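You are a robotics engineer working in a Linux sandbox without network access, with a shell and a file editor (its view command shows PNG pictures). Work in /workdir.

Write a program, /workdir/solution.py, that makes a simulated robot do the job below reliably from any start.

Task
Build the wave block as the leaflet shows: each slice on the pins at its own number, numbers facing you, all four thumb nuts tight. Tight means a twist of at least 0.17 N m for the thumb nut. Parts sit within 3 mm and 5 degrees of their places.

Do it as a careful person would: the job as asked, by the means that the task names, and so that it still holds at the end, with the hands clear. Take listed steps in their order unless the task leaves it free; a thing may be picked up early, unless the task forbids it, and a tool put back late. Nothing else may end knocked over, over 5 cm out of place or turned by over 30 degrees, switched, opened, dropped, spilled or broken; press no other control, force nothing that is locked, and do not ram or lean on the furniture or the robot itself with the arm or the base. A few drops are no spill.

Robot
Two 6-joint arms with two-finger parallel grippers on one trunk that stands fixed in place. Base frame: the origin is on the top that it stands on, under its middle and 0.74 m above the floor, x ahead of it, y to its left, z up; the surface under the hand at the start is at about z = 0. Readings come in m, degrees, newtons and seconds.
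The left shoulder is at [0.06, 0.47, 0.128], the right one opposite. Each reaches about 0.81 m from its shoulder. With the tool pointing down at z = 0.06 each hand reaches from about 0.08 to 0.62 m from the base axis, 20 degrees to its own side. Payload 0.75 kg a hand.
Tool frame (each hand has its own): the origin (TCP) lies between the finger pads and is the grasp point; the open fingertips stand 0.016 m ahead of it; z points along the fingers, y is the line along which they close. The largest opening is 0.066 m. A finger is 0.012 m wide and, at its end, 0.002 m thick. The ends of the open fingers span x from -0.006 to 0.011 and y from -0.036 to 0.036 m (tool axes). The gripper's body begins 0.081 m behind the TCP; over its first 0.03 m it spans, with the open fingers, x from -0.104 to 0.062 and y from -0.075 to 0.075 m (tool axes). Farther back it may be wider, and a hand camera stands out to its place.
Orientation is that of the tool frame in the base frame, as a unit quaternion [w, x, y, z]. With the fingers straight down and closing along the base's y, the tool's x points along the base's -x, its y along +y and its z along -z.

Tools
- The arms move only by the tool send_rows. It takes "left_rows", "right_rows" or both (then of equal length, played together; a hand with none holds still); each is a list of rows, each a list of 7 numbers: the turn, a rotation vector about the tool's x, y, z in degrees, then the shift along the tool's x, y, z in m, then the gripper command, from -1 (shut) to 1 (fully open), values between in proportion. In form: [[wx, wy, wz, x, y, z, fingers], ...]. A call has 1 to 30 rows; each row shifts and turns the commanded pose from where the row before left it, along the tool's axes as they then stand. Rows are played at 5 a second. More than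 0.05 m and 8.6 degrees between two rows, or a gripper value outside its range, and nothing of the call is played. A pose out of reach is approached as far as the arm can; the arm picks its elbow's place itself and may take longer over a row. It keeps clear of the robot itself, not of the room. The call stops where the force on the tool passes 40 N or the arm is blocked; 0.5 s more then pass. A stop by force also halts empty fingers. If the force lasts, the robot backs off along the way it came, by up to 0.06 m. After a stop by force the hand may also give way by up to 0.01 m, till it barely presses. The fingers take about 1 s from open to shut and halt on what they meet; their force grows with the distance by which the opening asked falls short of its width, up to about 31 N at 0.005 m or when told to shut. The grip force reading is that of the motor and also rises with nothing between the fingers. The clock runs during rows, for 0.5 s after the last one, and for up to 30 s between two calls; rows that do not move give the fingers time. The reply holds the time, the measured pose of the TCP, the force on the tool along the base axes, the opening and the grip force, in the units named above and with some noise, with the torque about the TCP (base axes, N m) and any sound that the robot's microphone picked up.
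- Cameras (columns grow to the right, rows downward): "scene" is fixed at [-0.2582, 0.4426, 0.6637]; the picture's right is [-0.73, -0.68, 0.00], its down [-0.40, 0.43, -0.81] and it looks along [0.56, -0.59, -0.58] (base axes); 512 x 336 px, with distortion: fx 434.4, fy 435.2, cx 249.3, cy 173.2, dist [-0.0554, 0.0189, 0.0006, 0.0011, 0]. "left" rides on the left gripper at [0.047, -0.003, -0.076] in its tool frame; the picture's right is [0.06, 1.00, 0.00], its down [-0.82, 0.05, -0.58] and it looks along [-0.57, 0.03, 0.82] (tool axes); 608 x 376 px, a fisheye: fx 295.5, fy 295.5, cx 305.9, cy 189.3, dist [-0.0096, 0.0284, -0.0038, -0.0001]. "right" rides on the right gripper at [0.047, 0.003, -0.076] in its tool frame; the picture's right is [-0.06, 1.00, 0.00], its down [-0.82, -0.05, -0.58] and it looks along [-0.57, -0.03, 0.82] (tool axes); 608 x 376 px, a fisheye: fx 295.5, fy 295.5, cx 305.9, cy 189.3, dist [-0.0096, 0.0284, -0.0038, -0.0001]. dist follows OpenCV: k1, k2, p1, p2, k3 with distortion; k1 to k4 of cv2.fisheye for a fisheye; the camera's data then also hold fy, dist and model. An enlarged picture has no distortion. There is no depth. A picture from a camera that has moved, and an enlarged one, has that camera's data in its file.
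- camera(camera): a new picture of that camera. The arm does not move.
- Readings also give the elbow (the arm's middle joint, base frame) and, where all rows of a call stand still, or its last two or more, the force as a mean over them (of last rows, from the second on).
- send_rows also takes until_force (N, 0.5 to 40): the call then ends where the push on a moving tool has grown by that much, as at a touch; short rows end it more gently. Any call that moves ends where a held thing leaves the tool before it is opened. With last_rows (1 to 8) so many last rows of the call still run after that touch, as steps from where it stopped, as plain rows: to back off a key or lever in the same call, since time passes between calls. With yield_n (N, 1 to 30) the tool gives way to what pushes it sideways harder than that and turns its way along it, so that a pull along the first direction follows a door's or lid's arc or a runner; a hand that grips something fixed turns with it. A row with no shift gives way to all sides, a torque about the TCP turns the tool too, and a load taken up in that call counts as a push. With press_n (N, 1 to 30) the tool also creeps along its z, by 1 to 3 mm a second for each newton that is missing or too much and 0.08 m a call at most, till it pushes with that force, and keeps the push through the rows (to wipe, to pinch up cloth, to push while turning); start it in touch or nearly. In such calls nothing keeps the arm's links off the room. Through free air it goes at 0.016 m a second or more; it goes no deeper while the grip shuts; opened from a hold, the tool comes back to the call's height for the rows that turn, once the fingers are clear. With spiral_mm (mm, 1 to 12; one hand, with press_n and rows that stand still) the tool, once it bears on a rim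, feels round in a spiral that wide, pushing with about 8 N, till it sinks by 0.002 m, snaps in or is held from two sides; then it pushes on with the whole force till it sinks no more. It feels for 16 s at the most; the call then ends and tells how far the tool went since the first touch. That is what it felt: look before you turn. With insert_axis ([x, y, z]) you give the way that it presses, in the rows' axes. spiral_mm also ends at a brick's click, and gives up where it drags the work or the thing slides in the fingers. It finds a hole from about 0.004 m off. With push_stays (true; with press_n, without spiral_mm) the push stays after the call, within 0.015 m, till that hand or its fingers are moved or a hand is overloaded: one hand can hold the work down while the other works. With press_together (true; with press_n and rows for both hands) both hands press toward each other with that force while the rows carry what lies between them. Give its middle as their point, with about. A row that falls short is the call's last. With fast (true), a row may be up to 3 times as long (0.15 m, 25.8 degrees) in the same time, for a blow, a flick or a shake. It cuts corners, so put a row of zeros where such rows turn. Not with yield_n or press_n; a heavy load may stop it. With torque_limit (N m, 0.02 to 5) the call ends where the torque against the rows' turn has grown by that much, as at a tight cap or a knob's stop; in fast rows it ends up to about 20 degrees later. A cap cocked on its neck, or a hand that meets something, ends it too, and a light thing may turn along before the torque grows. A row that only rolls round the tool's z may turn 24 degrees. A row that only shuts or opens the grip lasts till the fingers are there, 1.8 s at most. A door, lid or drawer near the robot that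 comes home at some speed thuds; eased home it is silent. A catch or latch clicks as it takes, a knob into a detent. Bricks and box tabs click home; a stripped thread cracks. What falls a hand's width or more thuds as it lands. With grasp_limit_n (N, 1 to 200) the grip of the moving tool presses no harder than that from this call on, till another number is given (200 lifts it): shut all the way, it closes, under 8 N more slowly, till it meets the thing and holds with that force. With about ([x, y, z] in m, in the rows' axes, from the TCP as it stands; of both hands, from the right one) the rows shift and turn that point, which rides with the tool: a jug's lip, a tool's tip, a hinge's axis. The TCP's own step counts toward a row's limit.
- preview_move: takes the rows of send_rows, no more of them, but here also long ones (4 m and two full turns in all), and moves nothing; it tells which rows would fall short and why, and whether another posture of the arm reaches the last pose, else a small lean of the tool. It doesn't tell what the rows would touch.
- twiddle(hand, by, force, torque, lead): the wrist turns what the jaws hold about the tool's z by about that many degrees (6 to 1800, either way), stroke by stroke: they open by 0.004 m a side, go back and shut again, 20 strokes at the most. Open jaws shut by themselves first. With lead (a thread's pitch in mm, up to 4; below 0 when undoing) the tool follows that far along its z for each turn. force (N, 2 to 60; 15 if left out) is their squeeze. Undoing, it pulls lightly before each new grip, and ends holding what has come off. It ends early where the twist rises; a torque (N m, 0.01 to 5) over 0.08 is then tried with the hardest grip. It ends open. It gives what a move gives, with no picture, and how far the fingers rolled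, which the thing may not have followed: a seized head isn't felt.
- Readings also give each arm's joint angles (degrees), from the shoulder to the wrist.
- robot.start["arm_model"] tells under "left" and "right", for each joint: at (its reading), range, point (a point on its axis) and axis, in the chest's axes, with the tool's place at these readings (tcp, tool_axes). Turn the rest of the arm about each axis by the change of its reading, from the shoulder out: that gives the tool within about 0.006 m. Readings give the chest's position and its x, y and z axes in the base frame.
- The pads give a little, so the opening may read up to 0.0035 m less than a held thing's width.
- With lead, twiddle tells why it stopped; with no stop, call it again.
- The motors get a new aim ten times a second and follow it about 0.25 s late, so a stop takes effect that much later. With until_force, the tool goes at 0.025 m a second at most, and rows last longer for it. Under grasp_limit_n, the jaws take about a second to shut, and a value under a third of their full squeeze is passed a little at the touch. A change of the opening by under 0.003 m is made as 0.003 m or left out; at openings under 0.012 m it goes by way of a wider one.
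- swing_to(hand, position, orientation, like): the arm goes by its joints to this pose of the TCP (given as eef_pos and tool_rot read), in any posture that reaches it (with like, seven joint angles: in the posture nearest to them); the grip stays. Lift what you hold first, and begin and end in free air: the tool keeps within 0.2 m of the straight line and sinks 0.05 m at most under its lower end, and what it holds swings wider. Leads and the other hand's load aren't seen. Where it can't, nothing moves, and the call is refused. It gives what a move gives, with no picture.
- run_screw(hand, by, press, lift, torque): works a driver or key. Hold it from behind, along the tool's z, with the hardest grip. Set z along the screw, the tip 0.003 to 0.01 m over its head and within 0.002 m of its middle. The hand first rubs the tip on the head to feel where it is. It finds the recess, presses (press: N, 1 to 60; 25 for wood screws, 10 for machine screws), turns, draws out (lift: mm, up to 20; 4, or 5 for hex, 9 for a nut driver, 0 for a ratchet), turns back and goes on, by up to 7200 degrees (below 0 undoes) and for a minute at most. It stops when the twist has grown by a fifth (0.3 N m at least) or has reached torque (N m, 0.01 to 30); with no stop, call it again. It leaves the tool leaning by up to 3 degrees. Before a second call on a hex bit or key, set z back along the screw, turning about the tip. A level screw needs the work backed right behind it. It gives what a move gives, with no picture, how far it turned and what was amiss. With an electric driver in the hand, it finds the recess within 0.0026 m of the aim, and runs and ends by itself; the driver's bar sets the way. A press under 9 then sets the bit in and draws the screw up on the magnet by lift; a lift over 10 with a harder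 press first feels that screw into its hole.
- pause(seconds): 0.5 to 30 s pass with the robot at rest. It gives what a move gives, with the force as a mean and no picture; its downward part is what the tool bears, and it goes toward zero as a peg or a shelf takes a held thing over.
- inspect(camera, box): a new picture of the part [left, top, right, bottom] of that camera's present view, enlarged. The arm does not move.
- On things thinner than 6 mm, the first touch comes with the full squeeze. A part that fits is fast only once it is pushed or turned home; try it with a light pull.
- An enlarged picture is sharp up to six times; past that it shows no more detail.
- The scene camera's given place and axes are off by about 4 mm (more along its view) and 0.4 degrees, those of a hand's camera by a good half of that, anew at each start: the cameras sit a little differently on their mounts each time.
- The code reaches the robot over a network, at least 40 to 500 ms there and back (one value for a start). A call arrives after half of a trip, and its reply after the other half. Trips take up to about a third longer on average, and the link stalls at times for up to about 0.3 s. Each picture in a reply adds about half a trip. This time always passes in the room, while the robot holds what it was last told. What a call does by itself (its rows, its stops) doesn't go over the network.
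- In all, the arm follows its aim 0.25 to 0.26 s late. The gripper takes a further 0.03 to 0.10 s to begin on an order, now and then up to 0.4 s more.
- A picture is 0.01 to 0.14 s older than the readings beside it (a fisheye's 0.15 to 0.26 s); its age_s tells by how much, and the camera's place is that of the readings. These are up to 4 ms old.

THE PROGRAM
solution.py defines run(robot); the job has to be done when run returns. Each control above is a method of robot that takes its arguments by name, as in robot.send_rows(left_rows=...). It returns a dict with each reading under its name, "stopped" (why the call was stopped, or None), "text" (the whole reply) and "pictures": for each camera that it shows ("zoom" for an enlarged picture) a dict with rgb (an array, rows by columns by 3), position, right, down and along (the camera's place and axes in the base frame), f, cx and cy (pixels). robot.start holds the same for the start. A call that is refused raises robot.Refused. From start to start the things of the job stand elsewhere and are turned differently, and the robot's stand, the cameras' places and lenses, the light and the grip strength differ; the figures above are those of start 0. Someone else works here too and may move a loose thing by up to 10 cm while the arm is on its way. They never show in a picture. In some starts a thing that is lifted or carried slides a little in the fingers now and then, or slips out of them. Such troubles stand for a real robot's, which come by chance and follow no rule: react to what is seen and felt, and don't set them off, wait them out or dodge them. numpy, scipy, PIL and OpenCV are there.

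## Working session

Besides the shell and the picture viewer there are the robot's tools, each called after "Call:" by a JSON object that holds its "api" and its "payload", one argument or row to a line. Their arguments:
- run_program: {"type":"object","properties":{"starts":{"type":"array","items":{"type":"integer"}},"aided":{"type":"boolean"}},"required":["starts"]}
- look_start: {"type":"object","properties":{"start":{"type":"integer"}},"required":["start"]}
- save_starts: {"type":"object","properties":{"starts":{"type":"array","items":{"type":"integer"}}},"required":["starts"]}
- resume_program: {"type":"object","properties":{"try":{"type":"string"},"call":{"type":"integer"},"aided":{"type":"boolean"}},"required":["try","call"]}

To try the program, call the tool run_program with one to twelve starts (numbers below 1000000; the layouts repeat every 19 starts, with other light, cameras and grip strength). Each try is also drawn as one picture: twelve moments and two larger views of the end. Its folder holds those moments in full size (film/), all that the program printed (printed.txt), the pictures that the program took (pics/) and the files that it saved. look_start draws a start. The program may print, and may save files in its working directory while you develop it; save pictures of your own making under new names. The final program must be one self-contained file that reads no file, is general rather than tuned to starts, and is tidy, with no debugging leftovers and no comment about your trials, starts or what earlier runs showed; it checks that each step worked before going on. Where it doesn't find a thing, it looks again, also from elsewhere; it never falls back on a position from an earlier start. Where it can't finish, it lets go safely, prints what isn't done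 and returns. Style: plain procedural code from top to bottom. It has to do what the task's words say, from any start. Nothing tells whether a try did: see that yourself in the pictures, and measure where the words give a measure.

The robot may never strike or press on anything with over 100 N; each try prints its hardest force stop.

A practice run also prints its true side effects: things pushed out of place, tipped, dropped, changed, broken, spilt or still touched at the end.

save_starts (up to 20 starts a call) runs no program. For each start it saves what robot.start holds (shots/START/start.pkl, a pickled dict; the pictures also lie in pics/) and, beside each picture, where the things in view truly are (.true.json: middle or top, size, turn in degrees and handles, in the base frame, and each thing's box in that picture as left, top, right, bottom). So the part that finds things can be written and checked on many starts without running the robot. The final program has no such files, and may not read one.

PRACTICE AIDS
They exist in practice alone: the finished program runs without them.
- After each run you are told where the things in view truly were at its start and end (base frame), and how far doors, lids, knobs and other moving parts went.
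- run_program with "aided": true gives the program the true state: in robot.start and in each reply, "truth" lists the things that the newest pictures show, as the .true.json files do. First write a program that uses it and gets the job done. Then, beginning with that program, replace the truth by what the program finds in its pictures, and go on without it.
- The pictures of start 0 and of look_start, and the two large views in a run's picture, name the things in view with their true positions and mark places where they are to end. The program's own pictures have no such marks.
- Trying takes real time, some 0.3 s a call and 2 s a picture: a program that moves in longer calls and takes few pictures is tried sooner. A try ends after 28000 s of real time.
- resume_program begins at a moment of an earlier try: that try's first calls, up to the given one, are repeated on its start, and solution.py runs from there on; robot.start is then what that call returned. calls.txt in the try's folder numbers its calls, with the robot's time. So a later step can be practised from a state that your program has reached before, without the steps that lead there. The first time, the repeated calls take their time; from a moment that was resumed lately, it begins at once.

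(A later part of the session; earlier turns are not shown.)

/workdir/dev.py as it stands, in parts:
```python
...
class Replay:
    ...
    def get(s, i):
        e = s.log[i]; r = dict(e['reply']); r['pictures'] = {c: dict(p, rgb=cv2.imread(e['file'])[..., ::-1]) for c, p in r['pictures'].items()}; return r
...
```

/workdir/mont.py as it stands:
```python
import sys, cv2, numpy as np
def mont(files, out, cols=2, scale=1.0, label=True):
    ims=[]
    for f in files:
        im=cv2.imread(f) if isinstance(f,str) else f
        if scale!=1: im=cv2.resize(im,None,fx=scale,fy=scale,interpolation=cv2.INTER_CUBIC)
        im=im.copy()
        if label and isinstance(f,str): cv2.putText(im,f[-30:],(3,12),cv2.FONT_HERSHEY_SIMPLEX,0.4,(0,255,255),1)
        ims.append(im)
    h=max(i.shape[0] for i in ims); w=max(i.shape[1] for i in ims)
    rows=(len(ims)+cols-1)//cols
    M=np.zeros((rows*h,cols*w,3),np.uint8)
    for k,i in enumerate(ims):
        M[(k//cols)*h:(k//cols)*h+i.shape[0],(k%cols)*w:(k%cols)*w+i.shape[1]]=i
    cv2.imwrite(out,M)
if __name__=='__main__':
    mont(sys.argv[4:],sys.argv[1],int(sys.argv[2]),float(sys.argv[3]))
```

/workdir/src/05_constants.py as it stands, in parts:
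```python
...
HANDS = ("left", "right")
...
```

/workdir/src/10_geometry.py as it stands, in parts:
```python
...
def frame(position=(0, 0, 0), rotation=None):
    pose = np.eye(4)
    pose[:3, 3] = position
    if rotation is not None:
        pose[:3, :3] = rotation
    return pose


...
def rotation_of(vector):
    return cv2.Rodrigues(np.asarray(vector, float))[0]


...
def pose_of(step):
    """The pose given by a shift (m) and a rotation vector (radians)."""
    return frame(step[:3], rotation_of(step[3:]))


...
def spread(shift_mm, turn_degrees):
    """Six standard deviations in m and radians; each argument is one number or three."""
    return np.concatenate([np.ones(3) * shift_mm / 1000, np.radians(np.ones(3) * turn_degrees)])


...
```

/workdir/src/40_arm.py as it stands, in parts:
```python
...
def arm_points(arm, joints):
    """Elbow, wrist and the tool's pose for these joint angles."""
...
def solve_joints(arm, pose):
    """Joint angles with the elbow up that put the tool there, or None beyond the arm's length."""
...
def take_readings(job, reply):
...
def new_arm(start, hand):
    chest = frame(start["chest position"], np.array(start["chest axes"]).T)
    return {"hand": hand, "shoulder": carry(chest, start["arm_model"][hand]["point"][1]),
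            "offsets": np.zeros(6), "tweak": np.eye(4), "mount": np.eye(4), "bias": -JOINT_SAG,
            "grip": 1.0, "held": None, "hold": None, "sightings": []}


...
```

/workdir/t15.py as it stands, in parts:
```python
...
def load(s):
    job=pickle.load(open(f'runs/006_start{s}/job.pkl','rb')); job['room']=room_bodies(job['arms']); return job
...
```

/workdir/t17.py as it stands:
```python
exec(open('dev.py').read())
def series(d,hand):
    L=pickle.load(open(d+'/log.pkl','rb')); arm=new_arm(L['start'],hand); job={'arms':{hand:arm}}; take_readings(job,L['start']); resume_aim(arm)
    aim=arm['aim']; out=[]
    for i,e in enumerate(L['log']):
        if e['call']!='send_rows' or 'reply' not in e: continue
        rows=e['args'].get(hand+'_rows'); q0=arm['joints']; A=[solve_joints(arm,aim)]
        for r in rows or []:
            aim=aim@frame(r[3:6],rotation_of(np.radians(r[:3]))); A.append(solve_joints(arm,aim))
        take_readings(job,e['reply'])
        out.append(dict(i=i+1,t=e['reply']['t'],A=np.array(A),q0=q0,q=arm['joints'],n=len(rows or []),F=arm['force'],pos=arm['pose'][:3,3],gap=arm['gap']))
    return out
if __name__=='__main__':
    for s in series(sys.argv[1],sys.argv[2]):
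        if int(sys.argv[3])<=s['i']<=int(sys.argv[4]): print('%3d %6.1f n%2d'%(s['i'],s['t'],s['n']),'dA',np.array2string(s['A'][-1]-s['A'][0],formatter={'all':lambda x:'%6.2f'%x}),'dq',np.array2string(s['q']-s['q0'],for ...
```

Call:
{"api": "run_program", "payload": {
  "starts": [5]
}}

```text
start 5: the program ran to its end; ended at 190 s after 115 calls; force stops 0; side effects: none; picture: runs/009_start5/film.png
truly, at the start (base frame, m): contour slice middle [0.328, -0.398, 0.036], turned -80.0 degrees; contour slice middle [0.3, 0.232, 0.039], turned -82.0 degrees; contour slice middle [0.438, -0.506, 0.039], turned -67.0 degrees; contour slice middle [0.433, 0.119, 0.038], turned -98.0 degrees; contour slice middle [0.483, -0.352, 0.035], turned -167.0 degrees; contour slice middle [0.33, 0.071, 0.031], turned 121.0 degrees; contour slice middle [0.405, 0.226, 0.028], turned -153.0 degrees; contour slice middle [0.43, -0.435, 0.029], turned -96.0 degrees; contour slice middle [0.214, 0.1, 0.033], turned -95.0 degrees; contour slice middle [0.307, -0.497, 0.038], turned -79.0 degrees; contour slice middle [0.431, 0.067, 0.043], turned -85.0 degrees; contour slice middle [0.338, -0.348, 0.046], turned -101.0 degrees; spacer block middle [0.352, -0.056, 0.008], turned -172.0 degrees; clamp bar middle [0.177, -0.26, 0.008], turned -87.0 degrees; spacer block middle [0.472, -0.143, 0.008], turned -169.0 degrees; clamp bar middle [0.418, -0.145, 0.008], turned -88.0 degrees
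truly, at the end (base frame, m): contour slice middle [0.275, -0.04, 0.05], turned -90.0 degrees; contour slice middle [0.275, -0.059, 0.053], turned -90.0 degrees; contour slice middle [0.438, -0.506, 0.039], turned -67.0 degrees; contour slice middle [0.433, 0.119, 0.038], turned -98.0 degrees; contour slice middle [0.483, -0.352, 0.035], turned -167.0 degrees; contour slice middle [0.33, 0.071, 0.031], turned 121.0 degrees; contour slice middle [0.405, 0.226, 0.028], turned -153.0 degrees; contour slice middle [0.43, -0.435, 0.029], turned -96.0 degrees; contour slice middle [0.214, 0.1, 0.033], turned -95.0 degrees; contour slice middle [0.307, -0.497, 0.038], turned -79.0 degrees; contour slice middle [0.431, 0.067, 0.043], turned -85.0 degrees; contour slice middle [0.338, -0.348, 0.046], turned -101.0 degrees; spacer block middle [0.352, -0.056, 0.008], turned -172.0 degrees; clamp bar middle [0.177, -0.26, 0.008], turned -87.0 degrees; spacer block middle [0.493, -0.205, 0.008], turned -169.0 degrees; clamp bar middle [0.418, -0.145, 0.008], turned -88.0 degrees
Traceback (most recent call last):
  File "solution.py", line 1642, in run
    try: _run(_Spy(robot))
         ~~~~^^^^^^^^^^^^^
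  File "solution.py", line 1591, in run
    seat(job,plan['hand'],inverse(job['plate'])@plan['goal'],entry,plan['grasp'])
             ~~~~^^^^^^^^
TypeError: 'NoneType' object is not subscriptable

calls 115 real 342 cpu 27
```

```bash
cd /workdir && cat runs/009_start5/notes.txt | cut -c1-170 | head -90; tail -5 runs/009_start5/calls.txt; python3 - <<'EOF'
import pickle,collections
L=pickle.load(open('/workdir/runs/009_start5/log.pkl','rb'))['log']
T=collections.Counter();N=collections.Counter();t=0
for a,b in zip(L,L[1:]):
    T[b['call']]+=b['real']-a['real']-(b['cpu']-a['cpu']); N[b['call']]+=1
print(T,N)
EOF
```

```text
[56]   leaflet [ 0.53 -0.15] [ 0.53 -0.15] -90.35 0.49
[56] found {'slice': 12, 'spacer': 2, 'bar': 2, 'nut': 4}
[56] checkpoint survey
[56] plan slice 1 right last cost 0.68 lean -12 width 44.00
[59]   refit slice 1 [-1.24  0.99 -1.27] 0.14 0.74 178 178
[59]   refit slice 8 [-0.4   1.24 -1.58] 0.78 0.85 124 131
[59]   refit a nut [-1.25 -0.04 -0.27] 0.23 0.78 82 82
[59]   refit slice 10 [0. 0. 0.] 0.00 0.00 0 0
[59]   refit slice 12 [-1.56  1.11 -0.63] 0.53 0.76 198 220
[60]    settle 0 [-0.2  -0.61  1.95] 0.46
[61]    settle 1 [ 0.29 -1.54 -2.64] 0.52
[62]    settle 2 [-0.3   1.18  2.51] 0.77
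[63]    settle 3 [ 0.1  -0.94 -2.02] 0.66
[64]    settle 4 [0.3  1.08 0.93] 0.54
[65]    settle 0 [-0.96 -0.92 -2.29] 0.32
[66]    settle 1 [ 0.33 -0.24  1.53] 0.65
[67]    settle 2 [-0.25 -0.02 -2.09] 0.32
[68]    settle 3 [ 0.82 -0.46  1.94] 0.48
[69] gripped slice 1 42.80 44.00 [ 0.71 -0.86  2.33]
[70]    settle 0 [ 0.33 -0.46 -7.93] 1.53
[71]    settle 1 [ 0.23 -0.57 -4.2 ] 0.63
[72]    settle 2 [ 0.54  0.32 -1.02] 0.49
[74]   hold [ 0.63  0.43  1.12  0.14 -0.02 -0.27] 0.74 116
[74]   plate [ 0.35 -1.82 -0.04  0.09  0.09  0.02] 0.76 89
[75]   off [-1.06  0.48 19.28  0.36  0.24 -0.15]
[76]   off [ 0.42 -1.98 14.24 -0.2   0.02  0.08]
[77]   enter [-0.15 -0.24 10.22 -0.12  0.1   0.07] [-1.1 -0.6  3.4]
[78]   spiral 138.30 tool went since the first touch: [-0.0012, -0.0004, -0.0005] chest position
[78]   down [-1.16 -0.57 -0.69  0.85  1.05 -0.29] [ 0.49 -0.31  9.65]
[81]   plate [-0.8  -1.11  2.37  0.35  0.18  0.11] 0.69 172
[81]   seated [-0.15 -0.45 -0.32 -0.04  0.03 -0.23] 0.73 175
[81] plan slice 2 left last cost 4.75 lean 0 width 44.00
[84]   refit slice 2 [ 1.4  -1.81  0.47] -0.02 0.69 167 171
[84]   refit slice 7 [ 0.7  -2.06 -0.65] -0.69 0.79 144 153
[85]    settle 0 [ 1.28  1.63 -1.44] 0.21
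[86]    settle 1 [ 0.05 -0.1   0.76] 0.21
[87]    settle 0 [-0.95  0.12 -0.12] 0.28
[88] gripped slice 2 42.80 44.00 [-1.04  0.23 -0.82]
[89]    settle 0 [-0.29  0.94 -4.76] 0.47
[90]    settle 1 [ 0.71 -0.58 -4.72] 0.28
[91]    settle 2 [ 0.55  0.66 -0.27] 0.45
[93]   hold [ 1.08  0.29  0.18 -0.24  0.07  0.44] 0.73 106
[93]   plate [-0.17 -0.57  0.44  0.01  0.01  0.06] 0.30 96
[94]   off [ 1.79  0.23 15.78  0.07 -0.19 -0.29]
[95]   off [ 1.53  0.2  13.96 -0.02 -0.11  0.04]
[96]   enter [ 2.57  0.32  9.84 -0.02 -0.43  0.06] [  5.3 -15.    2.3]
[97]   down [ 2.4   0.45  0.97  0.14 -0.6   0.19] [ 3.9 -9.7  8.5]
[100]   plate [ 0.46 -0.09  3.67  0.03  0.7  -0.05] 0.71 224
[100]   seated [-0.41 -0.37 -0.04 -0.46 -0.37  0.06] 0.66 169
[100] plan a spacer right last cost 2.89 lean 0 width 21.80
[103]   refit a spacer [-1.95  0.31  0.13] -0.14 0.84 103 104
[103]   refit a bar [-1.79  0.44 -0.85] -0.08 0.88 93 97
[104]    settle 0 [-0.49 -3.37 -2.55] 0.54
[105]    settle 1 [-1.47 -0.57 -2.35] 0.27
[106]    settle 2 [-1.16 -0.08 -1.06] 0.15
[107]    settle 0 [-0.38  0.38  0.28] 0.31
[108] gripped a spacer 0.00 21.80 [-0.38  0.18 -0.12]
[109] pick failed
[109] plan a spacer right last cost 2.89 lean 0 width 21.80
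[111]   refit a spacer [0.27 3.09 0.06] -0.02 0.09 103 103
[111]   refit a bar [-0.35  0.84 -0.67] -0.03 0.90 93 97
[111] pick failed
[111] plan a spacer right last cost 2.89 lean 0 width 21.80
[113]   refit a spacer [-0.32  2.78 -0.01] 0.50 0.08 104 104
[113]   refit a bar [-0.17 -0.72 -0.87] 0.01 0.89 92 97
[113] pick failed
[113] plan a spacer right last cost 2.89 lean 0 width 21.80
[115]   refit a spacer [ 1.01  3.46 -0.02] 0.18 0.08 104 103
[115]   refit a bar [ 0.74  1.72 -0.39] 0.08 0.90 93 97
[115] pick failed
[115] Traceback (most recent call last):
  File "solution.py", line 1642, in run
    try: _run(_Spy(robot))
         ~~~~^^^^^^^^^^^^^
  File "solution.py", line 1591, in run
    seat(job,plan['hand'],inverse(job['plate'])@plan['goal'],entry,plan['grasp'])
             ~~~~^^^^^^^^
TypeError: 'NoneType' object is not subscriptable

111 187.7 s camera
112 188.9 s send_rows
113 188.9 s camera
114 190.1 s send_rows
115 190.2 s camera
Counter({'send_rows': 257.68813066218, 'camera': 52.71440628318932}) Counter({'send_rows': 77, 'camera': 37})
```

```bash
cd /workdir && sed -i "s/        take_readings(job,e\['reply'\])$/        take_readings(job,e['reply'])\n        if e['reply']['stopped'] and rows: aim=arm['read']/" t17.py && cat > t21.py <<'EOF'
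from t17 import *
for d in sorted(glob.glob('runs/006*'))+['runs/007_start1','runs/009_start5']:
  for h in HANDS:
    S=series(d,h); out=[]; L=pickle.load(open(d+'/log.pkl','rb')); arm=new_arm(L['start'],h)
    for j in range(6):
        X=[];Y=[]
        for s in S:
            if s['n']==0 or s['pos'][2]<0.06 or s['q'][2]<35: continue
            dA=np.diff(s['A'][:,j]); nz=np.nonzero(np.abs(dA)>0.05)[0]
            if len(nz)==0 or abs(s['q'][j]-s['q0'][j])<0.35: continue
            sg=np.sign(s['q'][j]-s['q0'][j])
            if np.any(dA[nz]*sg<0): continue
            el,wr,T=arm_points(arm,s['q']); r=lambda p:(p-arm['shoulder'])[:2]@[math.cos(math.radians(s['q'][0])),math.sin(math.radians(s['q'][0]))]
            g=(r(wr)*0.7+r(el)*0.3 if j==1 else r(wr)-r(el))-0.3 if j in (1,2) else 0
            X.append([1,sg,g,g*sg]); Y.append(s['A'][-1][j]-s['q'][j])
        X=np.array(X);Y=np.array(Y); c=np.linalg.solve(X.T@X+np.diag([0,0,1e-4,1e-3]),X.T@Y)
        out.append('%5.2f %4.2f'%tuple(c[:2])+(' [%5.1f %4.1f]'%tuple(c[2:]) if j in (1,2) else '')+' (%.2f)'%np.std(Y-X@c))
    print(d[5:].ljust(11),h[0],' | '.join(out))
EOF
python3 t21.py; python3 t17.py runs/009_start5 right 58 78
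```

```text
006_start0  l  0.14 0.20 (0.22) | -1.07 1.05 [ -6.6 -0.7] (0.16) | -0.23 0.25 [ -5.2  3.4] (0.30) | -0.13 0.20 (0.13) | -0.08 0.13 (0.22) |  0.24 0.18 (0.23)
006_start0  r -0.01 0.29 (0.29) | -1.64 1.04 [ -3.4  2.5] (0.19) | -0.78 0.36 [ 25.7 -0.1] (0.35) | -0.18 0.35 (0.44) |  0.28 0.19 (0.23) | -0.06 0.10 (0.33)
006_start1  l  0.05 0.16 (0.15) | -1.38 0.75 [ -2.6  5.2] (0.18) | -0.54 0.43 [ 24.4 -8.4] (0.30) | -0.14 0.19 (0.13) |  0.08 0.25 (0.21) |  0.08 0.17 (0.13)
006_start1  r -0.07 0.26 (0.29) | -1.60 0.96 [ -3.9  2.5] (0.15) | -0.61 0.52 [ -1.3 -0.6] (0.11) |  0.03 0.35 (0.40) |  0.03 0.24 (0.16) | -0.12 0.11 (0.31)
006_start13 l -0.46 0.26 (0.19) | -1.81 0.80 [  3.4  4.5] (0.36) | -0.49 0.53 [ 41.9 -1.9] (0.56) |  0.86 0.19 (0.15) | -0.03 0.18 (0.36) | -0.31 0.18 (0.23)
006_start13 r  0.07 0.24 (0.45) | -1.77 1.07 [ -3.9  2.5] (0.34) | -0.70 0.44 [ 32.7 -4.5] (0.42) | -0.15 0.38 (0.54) |  0.08 0.35 (0.28) | -0.13 0.12 (0.47)
006_start17 l  0.03 0.21 (0.19) | -1.73 0.83 [ -0.8  3.3] (0.25) | -0.26 0.31 [ -1.4 -9.7] (0.47) |  0.01 0.18 (0.17) | -0.20 0.18 (0.31) |  0.10 0.20 (0.19)
006_start17 r  0.22 0.25 (0.31) | -1.61 0.85 [  0.5  3.7] (0.17) | -0.51 0.67 [ 23.3 -4.1] (0.40) | -0.43 0.30 (0.38) | -0.05 0.26 (0.33) |  0.12 0.09 (0.37)
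006_start18 l  0.04 0.22 (0.13) | -1.39 0.91 [ -3.1  2.9] (0.11) | -0.36 0.39 [ 11.2 -4.2] (0.21) | -0.06 0.17 (0.13) | -0.10 0.13 (0.18) |  0.06 0.23 (0.18)
006_start18 r -0.22 0.26 (0.46) | -1.83 0.98 [ -4.6  2.4] (0.16) | -0.65 0.38 [ 15.4 -2.1] (0.19) |  0.16 0.32 (0.55) |  0.09 0.17 (0.19) | -0.25 0.16 (0.50)
006_start3  l -0.37 0.15 (0.14) | -1.87 0.69 [  1.1  3.5] (0.36) | -0.47 0.44 [-21.4 -3.5] (0.29) |  0.84 0.18 (0.21) | -0.09 0.15 (0.22) | -0.26 0.21 (0.18)
006_start3  r -0.10 0.30 (0.34) | -1.73 1.17 [ -4.3  2.7] (0.16) | -0.79 0.55 [  9.5 -0.3] (0.16) |  0.07 0.36 (0.48) |  0.15 0.25 (0.22) | -0.20 0.16 (0.36)
006_start5  l  0.02 0.21 (0.17) | -1.22 1.06 [ -7.1 -0.4] (0.30) | -0.21 0.34 [-39.9  0.7] (0.21) |  0.01 0.18 (0.17) | -0.14 0.11 (0.17) |  0.08 0.22 (0.19)
006_start5  r -0.22 0.28 (0.27) | -1.71 0.94 [ -4.3  1.7] (0.12) | -0.57 0.41 [  6.1 -1.1] (0.18) |  0.20 0.35 (0.43) |  0.04 0.20 (0.12) | -0.36 0.15 (0.35)
006_start8  l -0.35 0.07 (0.18) | -1.90 0.57 [  2.8  5.4] (0.23) | -0.60 0.39 [ 26.2 -6.7] (0.34) |  0.79 0.19 (0.27) |  0.09 0.17 (0.27) | -0.39 0.08 (0.17)
006_start8  r -0.04 0.36 (0.35) | -1.92 0.88 [ -2.7  2.3] (0.19) | -0.49 0.53 [  3.9 -1.6] (0.22) |  0.06 0.40 (0.55) | -0.06 0.35 (0.22) | -0.08 0.12 (0.40)
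007_start1  l  0.14 0.22 (0.23) | -1.15 0.92 [ -3.6  2.6] (0.19) | -0.57 0.40 [ -1.3 -3.6] (0.38) | -0.25 0.13 (0.20) | -0.01 0.21 (0.27) |  0.13 0.26 (0.24)
007_start1  r -0.09 0.32 (0.29) | -1.57 0.96 [ -3.6  2.1] (0.15) | -0.62 0.44 [  1.4  0.4] (0.21) |  0.07 0.28 (0.44) |  0.05 0.14 (0.19) | -0.02 0.16 (0.32)
009_start5  l  0.21 0.26 (0.24) | -1.45 0.90 [ -1.9  1.6] (0.34) | -0.20 0.52 [ -1.1 -4.6] (0.32) | -0.10 0.18 (0.23) | -0.27 0.18 (0.22) |  0.10 0.28 (0.25)
009_start5  r -0.28 0.22 (0.31) | -1.42 0.83 [ -1.8  2.2] (0.61) | -1.82 0.98 [ 49.4 -42.3] (2.12) |  0.33 0.22 (0.49) |  0.80 0.42 (1.54) | -0.21 0.18 (0.38)
 58   97.7 n17 dA [  4.52  10.16  25.10  13.74 -30.98 -100.75] dq [  3.87   9.40  24.96  13.52 -31.00 -100.93] e [-0.21 -0.48 -0.13  1.10 -0.17 -0.78]
 60   99.5 n 4 dA [  2.83  -3.68  -0.92   0.03   1.55   3.44] dq [  2.73  -2.08  -1.14   0.12   1.96   3.21] e [-0.10 -2.08  0.09  1.01 -0.58 -0.55]
 61  100.4 n 2 dA [  0.12   2.15   0.08  -0.67  -0.19  -0.61] dq [  0.20   0.63   0.25  -0.54  -0.61  -0.39] e [-0.18 -0.55 -0.08  0.88 -0.16 -0.77]
 62  101.4 n 2 dA [ -0.04  -2.24  -0.75   0.80   0.45   0.59] dq [ -0.03  -0.96   0.00   0.91   0.19   0.29] e [-0.18 -1.83 -0.84  0.78  0.10 -0.47]
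 63  102.4 n 2 dA [  0.08   2.32  -0.05  -0.85  -0.10  -0.56] dq [  0.04   1.01  -0.15  -0.75   0.10  -0.56] e [-0.14 -0.53 -0.74  0.67 -0.09 -0.47]
 64  103.4 n 2 dA [ -0.02  -2.27   0.58   0.72  -0.20   0.72] dq [ -0.02  -0.62   0.08   0.67  -0.17   0.49] e [-0.14 -2.18 -0.23  0.72 -0.12 -0.23]
 65  104.9 n 5 dA [ -0.02  10.99   8.59   2.30 -16.79  -5.46] dq [ -0.07   9.36   8.59   2.04 -16.84  -5.15] e [-0.09 -0.55 -0.24  0.97 -0.07 -0.54]
 66  105.9 n 2 dA [  0.17  -2.21  -0.81  -0.15   0.42   0.59] dq [  0.20  -0.79  -0.06  -0.17  -0.01   0.89] e [-0.12 -1.97 -0.99  0.99  0.35 -0.83]
 67  106.9 n 2 dA [ -0.23   2.27  -0.06   0.28   0.08  -0.85] dq [ -0.15   0.90  -0.11   0.37   0.06  -0.95] e [-0.21 -0.61 -0.94  0.90  0.38 -0.74]
 68  107.9 n 2 dA [  0.20  -2.26   0.31  -0.68   0.06   0.62] dq [  0.14  -0.80  -0.14  -0.52   0.22   0.34] e [-0.15 -2.08 -0.50  0.73  0.22 -0.46]
 69  109.4 n 1 dA [  0.00   0.00   0.00   0.00   0.00   0.00] dq [ -0.01  -0.14   0.05  -0.12  -0.01   0.16] e [-0.13 -1.94 -0.55  0.85  0.23 -0.62]
 70  113.8 n19 dA [ 54.12  22.10 -53.02  -9.54  20.88  72.79] dq [ 53.68  21.45 -52.86  -8.44  21.69  71.95] e [ 0.30 -1.28 -0.70 -0.25 -0.58  0.23]
 71  114.8 n 2 dA [  0.19  -2.54   0.81  -0.40  -0.25   0.32] dq [  0.17  -0.70   0.39  -0.39  -0.56   0.08] e [ 0.33 -3.13 -0.29 -0.26 -0.27  0.47]
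 72  115.8 n 2 dA [  0.11  -0.19  -0.83  -0.21   0.29   0.28] dq [  0.01  -0.07  -0.48   0.03   0.30   0.04] e [ 0.44 -3.25 -0.63 -0.49 -0.28  0.70]
 73  117.4 n 5 dA [ -0.00   5.77  10.93   1.06 -14.27  -1.89] dq [  0.12   3.63  10.56   1.10 -14.31  -1.82] e [ 0.31 -1.11 -0.26 -0.53 -0.24  0.63]
 75  118.6 n 2 dA [  0.54   0.67  -0.62  -0.87  -0.82   0.78] dq [  0.61   0.54   0.05  -0.96  -1.17   0.96] e [ 0.24 -0.97 -0.93 -0.44  0.11  0.45]
 76  119.5 n 2 dA [ -0.29   0.35   0.95   0.78  -0.43  -0.76] dq [ -0.04   0.28   0.57   0.53  -0.34  -0.51] e [-0.01 -0.90 -0.55 -0.19  0.02  0.20]
 77  120.5 n 2 dA [  0.01   0.51   0.33  -0.56  -0.90   0.09] dq [ -0.15   0.46   0.11   0.05  -0.66  -0.23] e [ 0.15 -0.85 -0.34 -0.80 -0.23  0.52]
 78  138.3 n 3 dA [  0.00   0.00   0.00   0.00   0.00   0.00] dq [  0.35   0.10   2.29  -0.33  -3.75   0.45] e [-0.20 -0.95 -2.62 -0.47  3.52  0.07]
```

```bash
cd /workdir && cat > t22.py <<'EOF'
exec(open('dev.py').read())
def load(d,hand):
    L=pickle.load(open(d+'/log.pkl','rb')); arm=new_arm(L['start'],hand); job={'arms':{hand:arm}}; take_readings(job,L['start'])
    first=arm['read']; rel=np.eye(4); out=[]
    for e in L['log']:
        if e['call']!='send_rows' or 'reply' not in e: continue
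        rows=e['args'].get(hand+'_rows'); q0=arm['joints']; A=[rel]
        for r in rows or []: rel=rel@frame(r[3:6],rotation_of(np.radians(r[:3]))); A.append(rel)
        take_readings(job,e['reply'])
        if rows and e['reply']['stopped']: break
        if rows and arm['pose'][2,3]>0.06 and arm['joints'][2]>35:
            dA=np.diff([solve_joints(arm,first@a) if solve_joints(arm,first@a) is not None else q0 for a in A],axis=0); sg=np.sign(arm['joints']-q0)
            ok=(np.abs(arm['joints']-q0)>0.35)&~np.any(dA*sg<-0.05,0); out.append((rel,arm['joints'],sg,ok))
    return arm,first,out
def lever(arm,q):
    el,wr,T=arm_points(arm,q); u=np.array([math.cos(math.radians(q[0])),math.sin(math.radians(q[0])),0]); r=lambda p:(p-arm['shoulder'])@u
    return r(el),r(wr)-r(el),r(T[:3,3])-r(wr)
D=[(d,h)+load(d,h) for d in sorted(glob.glob('runs/006*'))+['runs/007_start1','runs/009_start5'] for h in HANDS]
ALL={j:([],[]) for j in range(6)}
for d,h,arm,first,S in D:
    def data(x):
        f=first@pose_of(x*spread(1,1)); E=np.array([solve_joints(arm,f@rel)-q for rel,q,_,_ in S]); out=[]
        G=np.array([lever(arm,q) for _,q,_,_ in S]); sg=np.array([s[2] for s in S]); ok=np.array([s[3] for s in S])
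        for j in range(6):
            g={1:G@[1,0.7,0.15],2:G@[0,1,0.2],4:G[:,2]}.get(j,0*G[:,0])
            X=np.c_[g,sg[:,j],sg[:,j]*np.abs(g)][ok[:,j]]; out.append((X,E[ok[:,j],j]))
        return out
    def res(x): return np.concatenate([Y-X@np.linalg.solve(X.T@X+np.diag([1e-4,1e-9,1e-3]),X.T@Y) for X,Y in data(x)]+[x*0.01])
    x=least_squares(res,np.zeros(6)).x; s=''
    for j,(X,Y) in enumerate(data(x)):
        c=np.linalg.solve(X.T@X+np.diag([1e-4,1e-9,1e-3]),X.T@Y); s+=' | '+(' '.join('%.2f'%v for v in (c if j in(1,2,4) else c[1:2])))+' (%.2f)'%np.std(Y-X@c); ALL[j][0].append(X); ALL[j][1].append(Y)
    print(d[5:].ljust(11),h[0],x.round(1),s)
for j,(X,Y) in ALL.items():
    X=np.vstack(X);Y=np.concatenate(Y); c=np.linalg.solve(X.T@X+np.diag([1e-4,1e-9,1e-3]),X.T@Y); print(j,c,np.std(Y-X@c))
EOF
python3 t22.py
```

```text
006_start0  l [  0.4   0.7 -10.8   1.2  -0.7  -0.1]  | 0.16 (0.14) | -2.75 0.77 0.49 (0.19) | -1.39 0.92 -2.15 (0.30) | 0.18 (0.12) | -1.15 0.14 -2.18 (0.21) | 0.14 (0.18)
006_start0  r [ 1.8 -0.3 -3.6 -0.5 -0.8  0.1]  | 0.21 (0.12) | -3.65 0.48 1.84 (0.16) | -0.50 0.45 -0.52 (0.29) | 0.22 (0.17) | 5.83 0.10 7.85 (0.19) | 0.10 (0.15)
006_start1  l [  0.9   2.  -11.5   1.3  -0.7  -0.1]  | 0.15 (0.11) | -3.90 0.07 2.83 (0.15) | -0.74 3.22 -9.42 (0.24) | 0.18 (0.13) | -1.90 0.21 -0.55 (0.15) | 0.16 (0.11)
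006_start1  r [-0.2 -0.1 -7.1 -0.8 -0.9  0. ]  | 0.16 (0.13) | -3.32 0.27 2.28 (0.13) | -1.79 0.77 -0.87 (0.11) | 0.24 (0.15) | 2.59 0.28 1.23 (0.17) | 0.12 (0.17)
006_start13 l [ 0.   1.5 -6.1  0.  -0.9  0. ]  | 0.25 (0.18) | -3.75 0.57 1.79 (0.28) | -0.28 0.67 -0.54 (0.57) | 0.17 (0.10) | -0.95 0.14 2.04 (0.34) | 0.19 (0.20)
006_start13 r [ 1.9 -1.2 -3.4 -0.2 -0.7  0.1]  | 0.12 (0.21) | -3.59 0.33 2.43 (0.32) | -1.00 -1.74 7.17 (0.41) | 0.16 (0.19) | 0.31 0.31 1.08 (0.29) | 0.15 (0.31)
006_start17 l [  1.4   2.6 -11.5   1.2  -0.5  -0.1]  | 0.18 (0.14) | -3.90 1.19 -0.08 (0.27) | -0.59 2.76 -8.30 (0.42) | 0.16 (0.15) | -5.85 0.16 -4.89 (0.30) | 0.19 (0.17)
006_start17 r [ 1.3 -0.9 -4.5 -0.1 -0.7 -0. ]  | 0.16 (0.16) | -3.70 0.14 2.68 (0.17) | 0.03 2.46 -6.32 (0.30) | 0.07 (0.21) | 6.83 0.29 1.73 (0.20) | 0.10 (0.19)
006_start18 l [  1.    2.2 -11.7   1.3  -0.6  -0. ]  | 0.18 (0.08) | -3.83 0.44 1.83 (0.11) | -0.61 -0.08 1.51 (0.20) | 0.15 (0.12) | -7.22 0.07 -1.48 (0.14) | 0.21 (0.16)
006_start18 r [ 0.8 -0.1 -3.4 -0.3 -0.6  0. ]  | 0.11 (0.09) | -3.15 0.27 2.24 (0.11) | -1.39 -0.39 2.48 (0.17) | 0.12 (0.13) | -3.23 0.07 2.68 (0.13) | 0.19 (0.19)
006_start3  l [ 1.4  0.  -5.9  0.1 -0.9  0. ]  | 0.15 (0.09) | -3.69 0.48 1.55 (0.33) | -1.38 -0.42 2.81 (0.29) | 0.13 (0.13) | -6.76 0.11 -3.17 (0.20) | 0.22 (0.16)
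006_start3  r [ 1.1 -0.7 -4.2 -0.5 -0.7  0.1]  | 0.19 (0.11) | -3.58 0.47 2.28 (0.12) | -1.29 0.65 -0.55 (0.13) | 0.19 (0.18) | 0.06 0.20 2.11 (0.18) | 0.18 (0.11)
006_start5  l [ -0.1   0.6 -12.5   1.4  -0.7  -0.1]  | 0.17 (0.09) | -3.29 0.50 1.32 (0.31) | -1.76 1.81 -4.92 (0.21) | 0.17 (0.14) | -1.56 0.14 -2.63 (0.15) | 0.19 (0.17)
006_start5  r [ 1.6 -1.5 -5.3 -0.7 -0.6  0.1]  | 0.19 (0.11) | -3.84 0.65 0.93 (0.11) | -0.84 1.20 -2.84 (0.12) | 0.20 (0.13) | 0.99 0.17 2.06 (0.11) | 0.18 (0.16)
006_start8  l [ 0.7  0.5 -4.8 -0.3 -0.8  0.1]  | 0.09 (0.08) | -3.50 0.07 2.58 (0.22) | -0.22 -0.26 2.04 (0.32) | 0.18 (0.13) | 2.02 0.13 5.79 (0.22) | 0.10 (0.13)
006_start8  r [ 0.6 -0.6 -4.4 -0.2 -0.7  0. ]  | 0.23 (0.11) | -3.85 0.40 1.74 (0.16) | -0.81 0.23 0.78 (0.18) | 0.21 (0.13) | 3.24 0.36 1.89 (0.20) | 0.12 (0.15)
007_start1  l [ -0.2   0.9 -10.5   1.2  -0.9   0.1]  | 0.12 (0.08) | -2.49 0.14 2.62 (0.17) | -2.22 2.05 -5.46 (0.35) | 0.13 (0.15) | 1.54 0.22 2.47 (0.25) | 0.16 (0.18)
007_start1  r [ 0.7 -0.7 -6.2 -0.7 -0.7  0. ]  | 0.19 (0.14) | -3.49 0.40 1.86 (0.13) | -0.99 1.00 -2.12 (0.18) | 0.15 (0.14) | -1.22 0.07 2.51 (0.17) | 0.17 (0.18)
009_start5  l [  0.7   0.9 -11.1   1.2  -0.6   0.1]  | 0.13 (0.12) | -2.72 0.98 0.24 (0.31) | -1.61 1.35 -2.66 (0.32) | 0.16 (0.15) | 1.33 0.23 -0.42 (0.23) | 0.18 (0.16)
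009_start5  r [ 6.9 -3.8  0.9 -0.3  0.5  0.1]  | 0.22 (0.36) | -5.28 0.40 1.58 (0.59) | 3.12 2.67 -7.00 (1.75) | -0.00 (0.53) | 25.34 -0.01 34.21 (1.05) | 0.15 (0.34)
0 [0.   0.17 0.  ] 0.1606012810937817
1 [-3.61  0.43  1.75] 0.3510304515209757
2 [-0.72  3.33 -9.85] 0.6412811395223482
3 [0.   0.16 0.  ] 0.19341247778148002
4 [3.19 0.14 5.75] 0.3900944462909897
5 [0.   0.16 0.  ] 0.19865066039932736
```

```bash
cd /workdir; ls; wc -l src/*; cat build.py; cat devlog.py; cat dev.py
```

```text
an1.py
an2.py
an3.py
base0.py
build.py
cal1.pkl
cal1.py
cal2.py
cal3.pkl
cal3.py
cal4.py
cal5.py
dev.py
dev0.py
devlog.py
digits.pkl
geo1.py
geo2.pkl
geo2.py
geo3.py
geo4.py
geo5.py
geo6.py
geo7.py
mont.py
pics
runs
shots
solution.py
src
st1.py
start0
t1.py
t10.py
t11.py
t12.py
t13.py
t14.py
t15.py
t16.py
t17.py
t18.py
t19.py
t2.py
t20.py
t21.py
t22.py
t3.py
t4.py
t5.py
t6.py
t7.py
t8.py
t9.py
v
x1.py
x2.py
x3.py
x4.py
    8 src/00_head.py
   75 src/05_constants.py
  124 src/10_geometry.py
  202 src/20_shapes.py
   92 src/30_fit.py
  165 src/40_arm.py
  166 src/45_room.py
  149 src/50_camera.py
  231 src/60_find.py
  153 src/70_plan.py
  164 src/75_handle.py
   35 src/89_job.py
 1564 total
import sys, glob, re
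def source(extra=None):
    s = ''.join(open(f).read() + '\n' for f in sorted(glob.glob('/workdir/src/*.py')))
    return s + (open('/workdir/' + extra).read() if extra else '')
if __name__ == '__main__':
    if sys.argv[1:] == ['final']:
        s = ''.join(l for l in source().splitlines(True) if not re.match(r'\s*(note|checkpoint)\(', l))
        s = re.sub(r'\n{4,}', '\n\n\n', s).rstrip() + '\n'
    else: s = source(sys.argv[1] if sys.argv[1:] else None) + open('/workdir/devlog.py').read()
    compile(s, 'solution.py', 'exec'); open('/workdir/solution.py', 'w').write(s); print(len(s.splitlines()), 'lines')

# ======== development wrapper (not part of the final program)
import pickle as _pickle, time as _time, traceback as _tb
_LOG = []; _NOTES = []
def note(*a):
    s = ' '.join(np.array2string(np.asarray(x), precision=2, suppress_small=True, max_line_width=200) if isinstance(x, (np.ndarray, tuple)) else ('%.2f' % x if isinstance(x, float) else str(x)) for x in a)
    _NOTES.append('[%d] %s' % (len(_LOG), s))
    if globals().get('ECHO'): print(_NOTES[-1])
    else: open('notes.txt', 'a').write(_NOTES[-1] + '\n')
def _strip(r):
    e = dict(r); e['pictures'] = {c: {a: b for a, b in p.items() if a != 'rgb'} for c, p in r['pictures'].items()}; e['text'] = r.get('text', '')[-600:]
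    return e
class _Spy:
    def __init__(s, robot): s._r = robot; s.start = robot.start; s.Refused = robot.Refused
    def __getattr__(s, name):
        def f(**k):
            try: r = getattr(s._r, name)(**k)
            except s.Refused as e:
                _LOG.append({'call': name, 'args': k, 'refused': str(e)}); note('REFUSED', name, str(e)[:200]); raise
            _LOG.append({'call': name, 'args': k, 'reply': _strip(r), 'real': _time.time(), 'cpu': _time.process_time()})
            if r.get('stopped'): note('stopped:', str(r['stopped'])[:150])
            return r
        return f
def checkpoint(job, name):
    note('checkpoint', name)
    if not globals().get('ECHO'): _pickle.dump({k: v for k, v in job.items() if k not in ('robot', 'views')}, open('job_%s_%d.pkl' % (name, len(_LOG)), 'wb'))
_run = run
def run(robot):
    t0 = _time.time()
    try: _run(_Spy(robot))
    except Exception: print(_tb.format_exc()[-900:]); note(_tb.format_exc())
    finally:
        _pickle.dump({'log': _LOG, 'start': _strip(robot.start)}, open('log.pkl', 'wb'))
        print('calls', len(_LOG), 'real', int(_time.time() - t0), 'cpu', int(_time.process_time()))
def load_job(robot, path):
    job = _pickle.load(open(path, 'rb')); job['robot'] = robot; job['views'] = []; take_readings(job, robot.start); return job
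# exec this: loads src + replay robot
import sys, glob, pickle, json, time, build
from mont import mont
for _f in sorted(glob.glob('/workdir/src/*.py')): exec(compile(open(_f).read(), _f, 'exec'))
if 'run' not in globals(): run = None
ECHO = True
exec(open('/workdir/devlog.py').read())
np.set_printoptions(precision=2, suppress=True, linewidth=200)
class End(BaseException): pass
class Replay:
    class Refused(Exception): pass
    def __init__(s, d, upto=None):
        L = pickle.load(open(d + '/log.pkl', 'rb')); s.log = L['log'][:upto]; s.start = L['start']; s.i = 0; s.d = d
        files = sorted(glob.glob(d + '/pics/*.png'), key=lambda f: int(f.split('/')[-1].split('_')[0]))
        for c, p in s.start['pictures'].items():
            g = [f for f in files if f.endswith('_%s.png' % c)]
            if g: p['rgb'] = cv2.imread(g[0])[..., ::-1]
        files = [f for f in files if '/000_' not in f]; n = sum(len(e['reply']['pictures']) for e in L['log'] if 'reply' in e); files = files[len(files) - n:]; k = 0
        for e in L['log']:
            if 'reply' in e and e['reply']['pictures']: e['file'] = files[k]; k += 1
    def get(s, i):
        e = s.log[i]; r = dict(e['reply']); r['pictures'] = {c: dict(p, rgb=cv2.imread(e['file'])[..., ::-1]) for c, p in r['pictures'].items()}; return r
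    def __getattr__(s, name):
        def f(**k):
            if s.i >= len(s.log): raise End('end of log')
            e = s.log[s.i]
            if e['call'] != name: raise End('diverged at %d: %s vs logged %s' % (s.i, name, e['call']))
            s.i += 1; _LOG.append(0)
            if 'refused' in e: raise s.Refused(e['refused'])
            return s.get(s.i - 1)
        return f
def bgr(v): return np.ascontiguousarray(v['image'].clip(0, 255).astype(np.uint8)[..., ::-1])
def draw(v, items, scale=1, blockers=(), mask=False):
    im = bgr(v)
    if mask: im[v['clear'] == 0, 2] = np.minimum(im[v['clear'] == 0, 2].astype(int) + 50, 255)
    im = cv2.resize(im, None, fx=scale, fy=scale, interpolation=cv2.INTER_CUBIC)
    for shape, pose in items:
        for u in visible_edges(v, shape, pose, blockers)[1]: cv2.circle(im, tuple(int(round(a * 16)) for a in (u + 0.5) * scale - 0.5), 12, (0, 255, 0), -1, cv2.LINE_AA, 4)
    return im
def truth_of(s):
    """true slice poses by number, spacers, bars for layout s"""
    out={}
    for f in glob.glob(f'/workdir/shots/{s%19}/pics/*.true.json'):
        for t in json.load(open(f))['things']: out[(t['name'],*t['centre'])]=t
    return list(out.values())
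def true_slices(s):
    T=[t for t in json.load(open(glob.glob(f'/workdir/shots/{s%19}/pics/*scene*.true.json')[0]))['things'] if t['name']=='contour slice']
    return {i+1:upright(*t['centre'][:2],0,t['yaw']) for i,t in enumerate(T)} if len(T)==12 else None

def state_at(d, pkl, upto):
    """job from a checkpoint with the readings of call `upto` (1-based) and that call's view"""
    R=Replay(d); job=pickle.load(open(pkl,'rb')); job['robot']=R; job['views']=[]
    for i in range(upto-1,-1,-1):
        if 't' in R.log[i].get('reply',{}) and 'left_eef_pos' in R.log[i]['reply']: take_readings(job,R.log[i]['reply']); break
    e=R.log[upto-1]; h=e['args'].get('camera')
    return job,(mask_fingers(hand_view(job['arms'][h],list(R.get(upto-1)['pictures'].values())[0])) if h else None)
```

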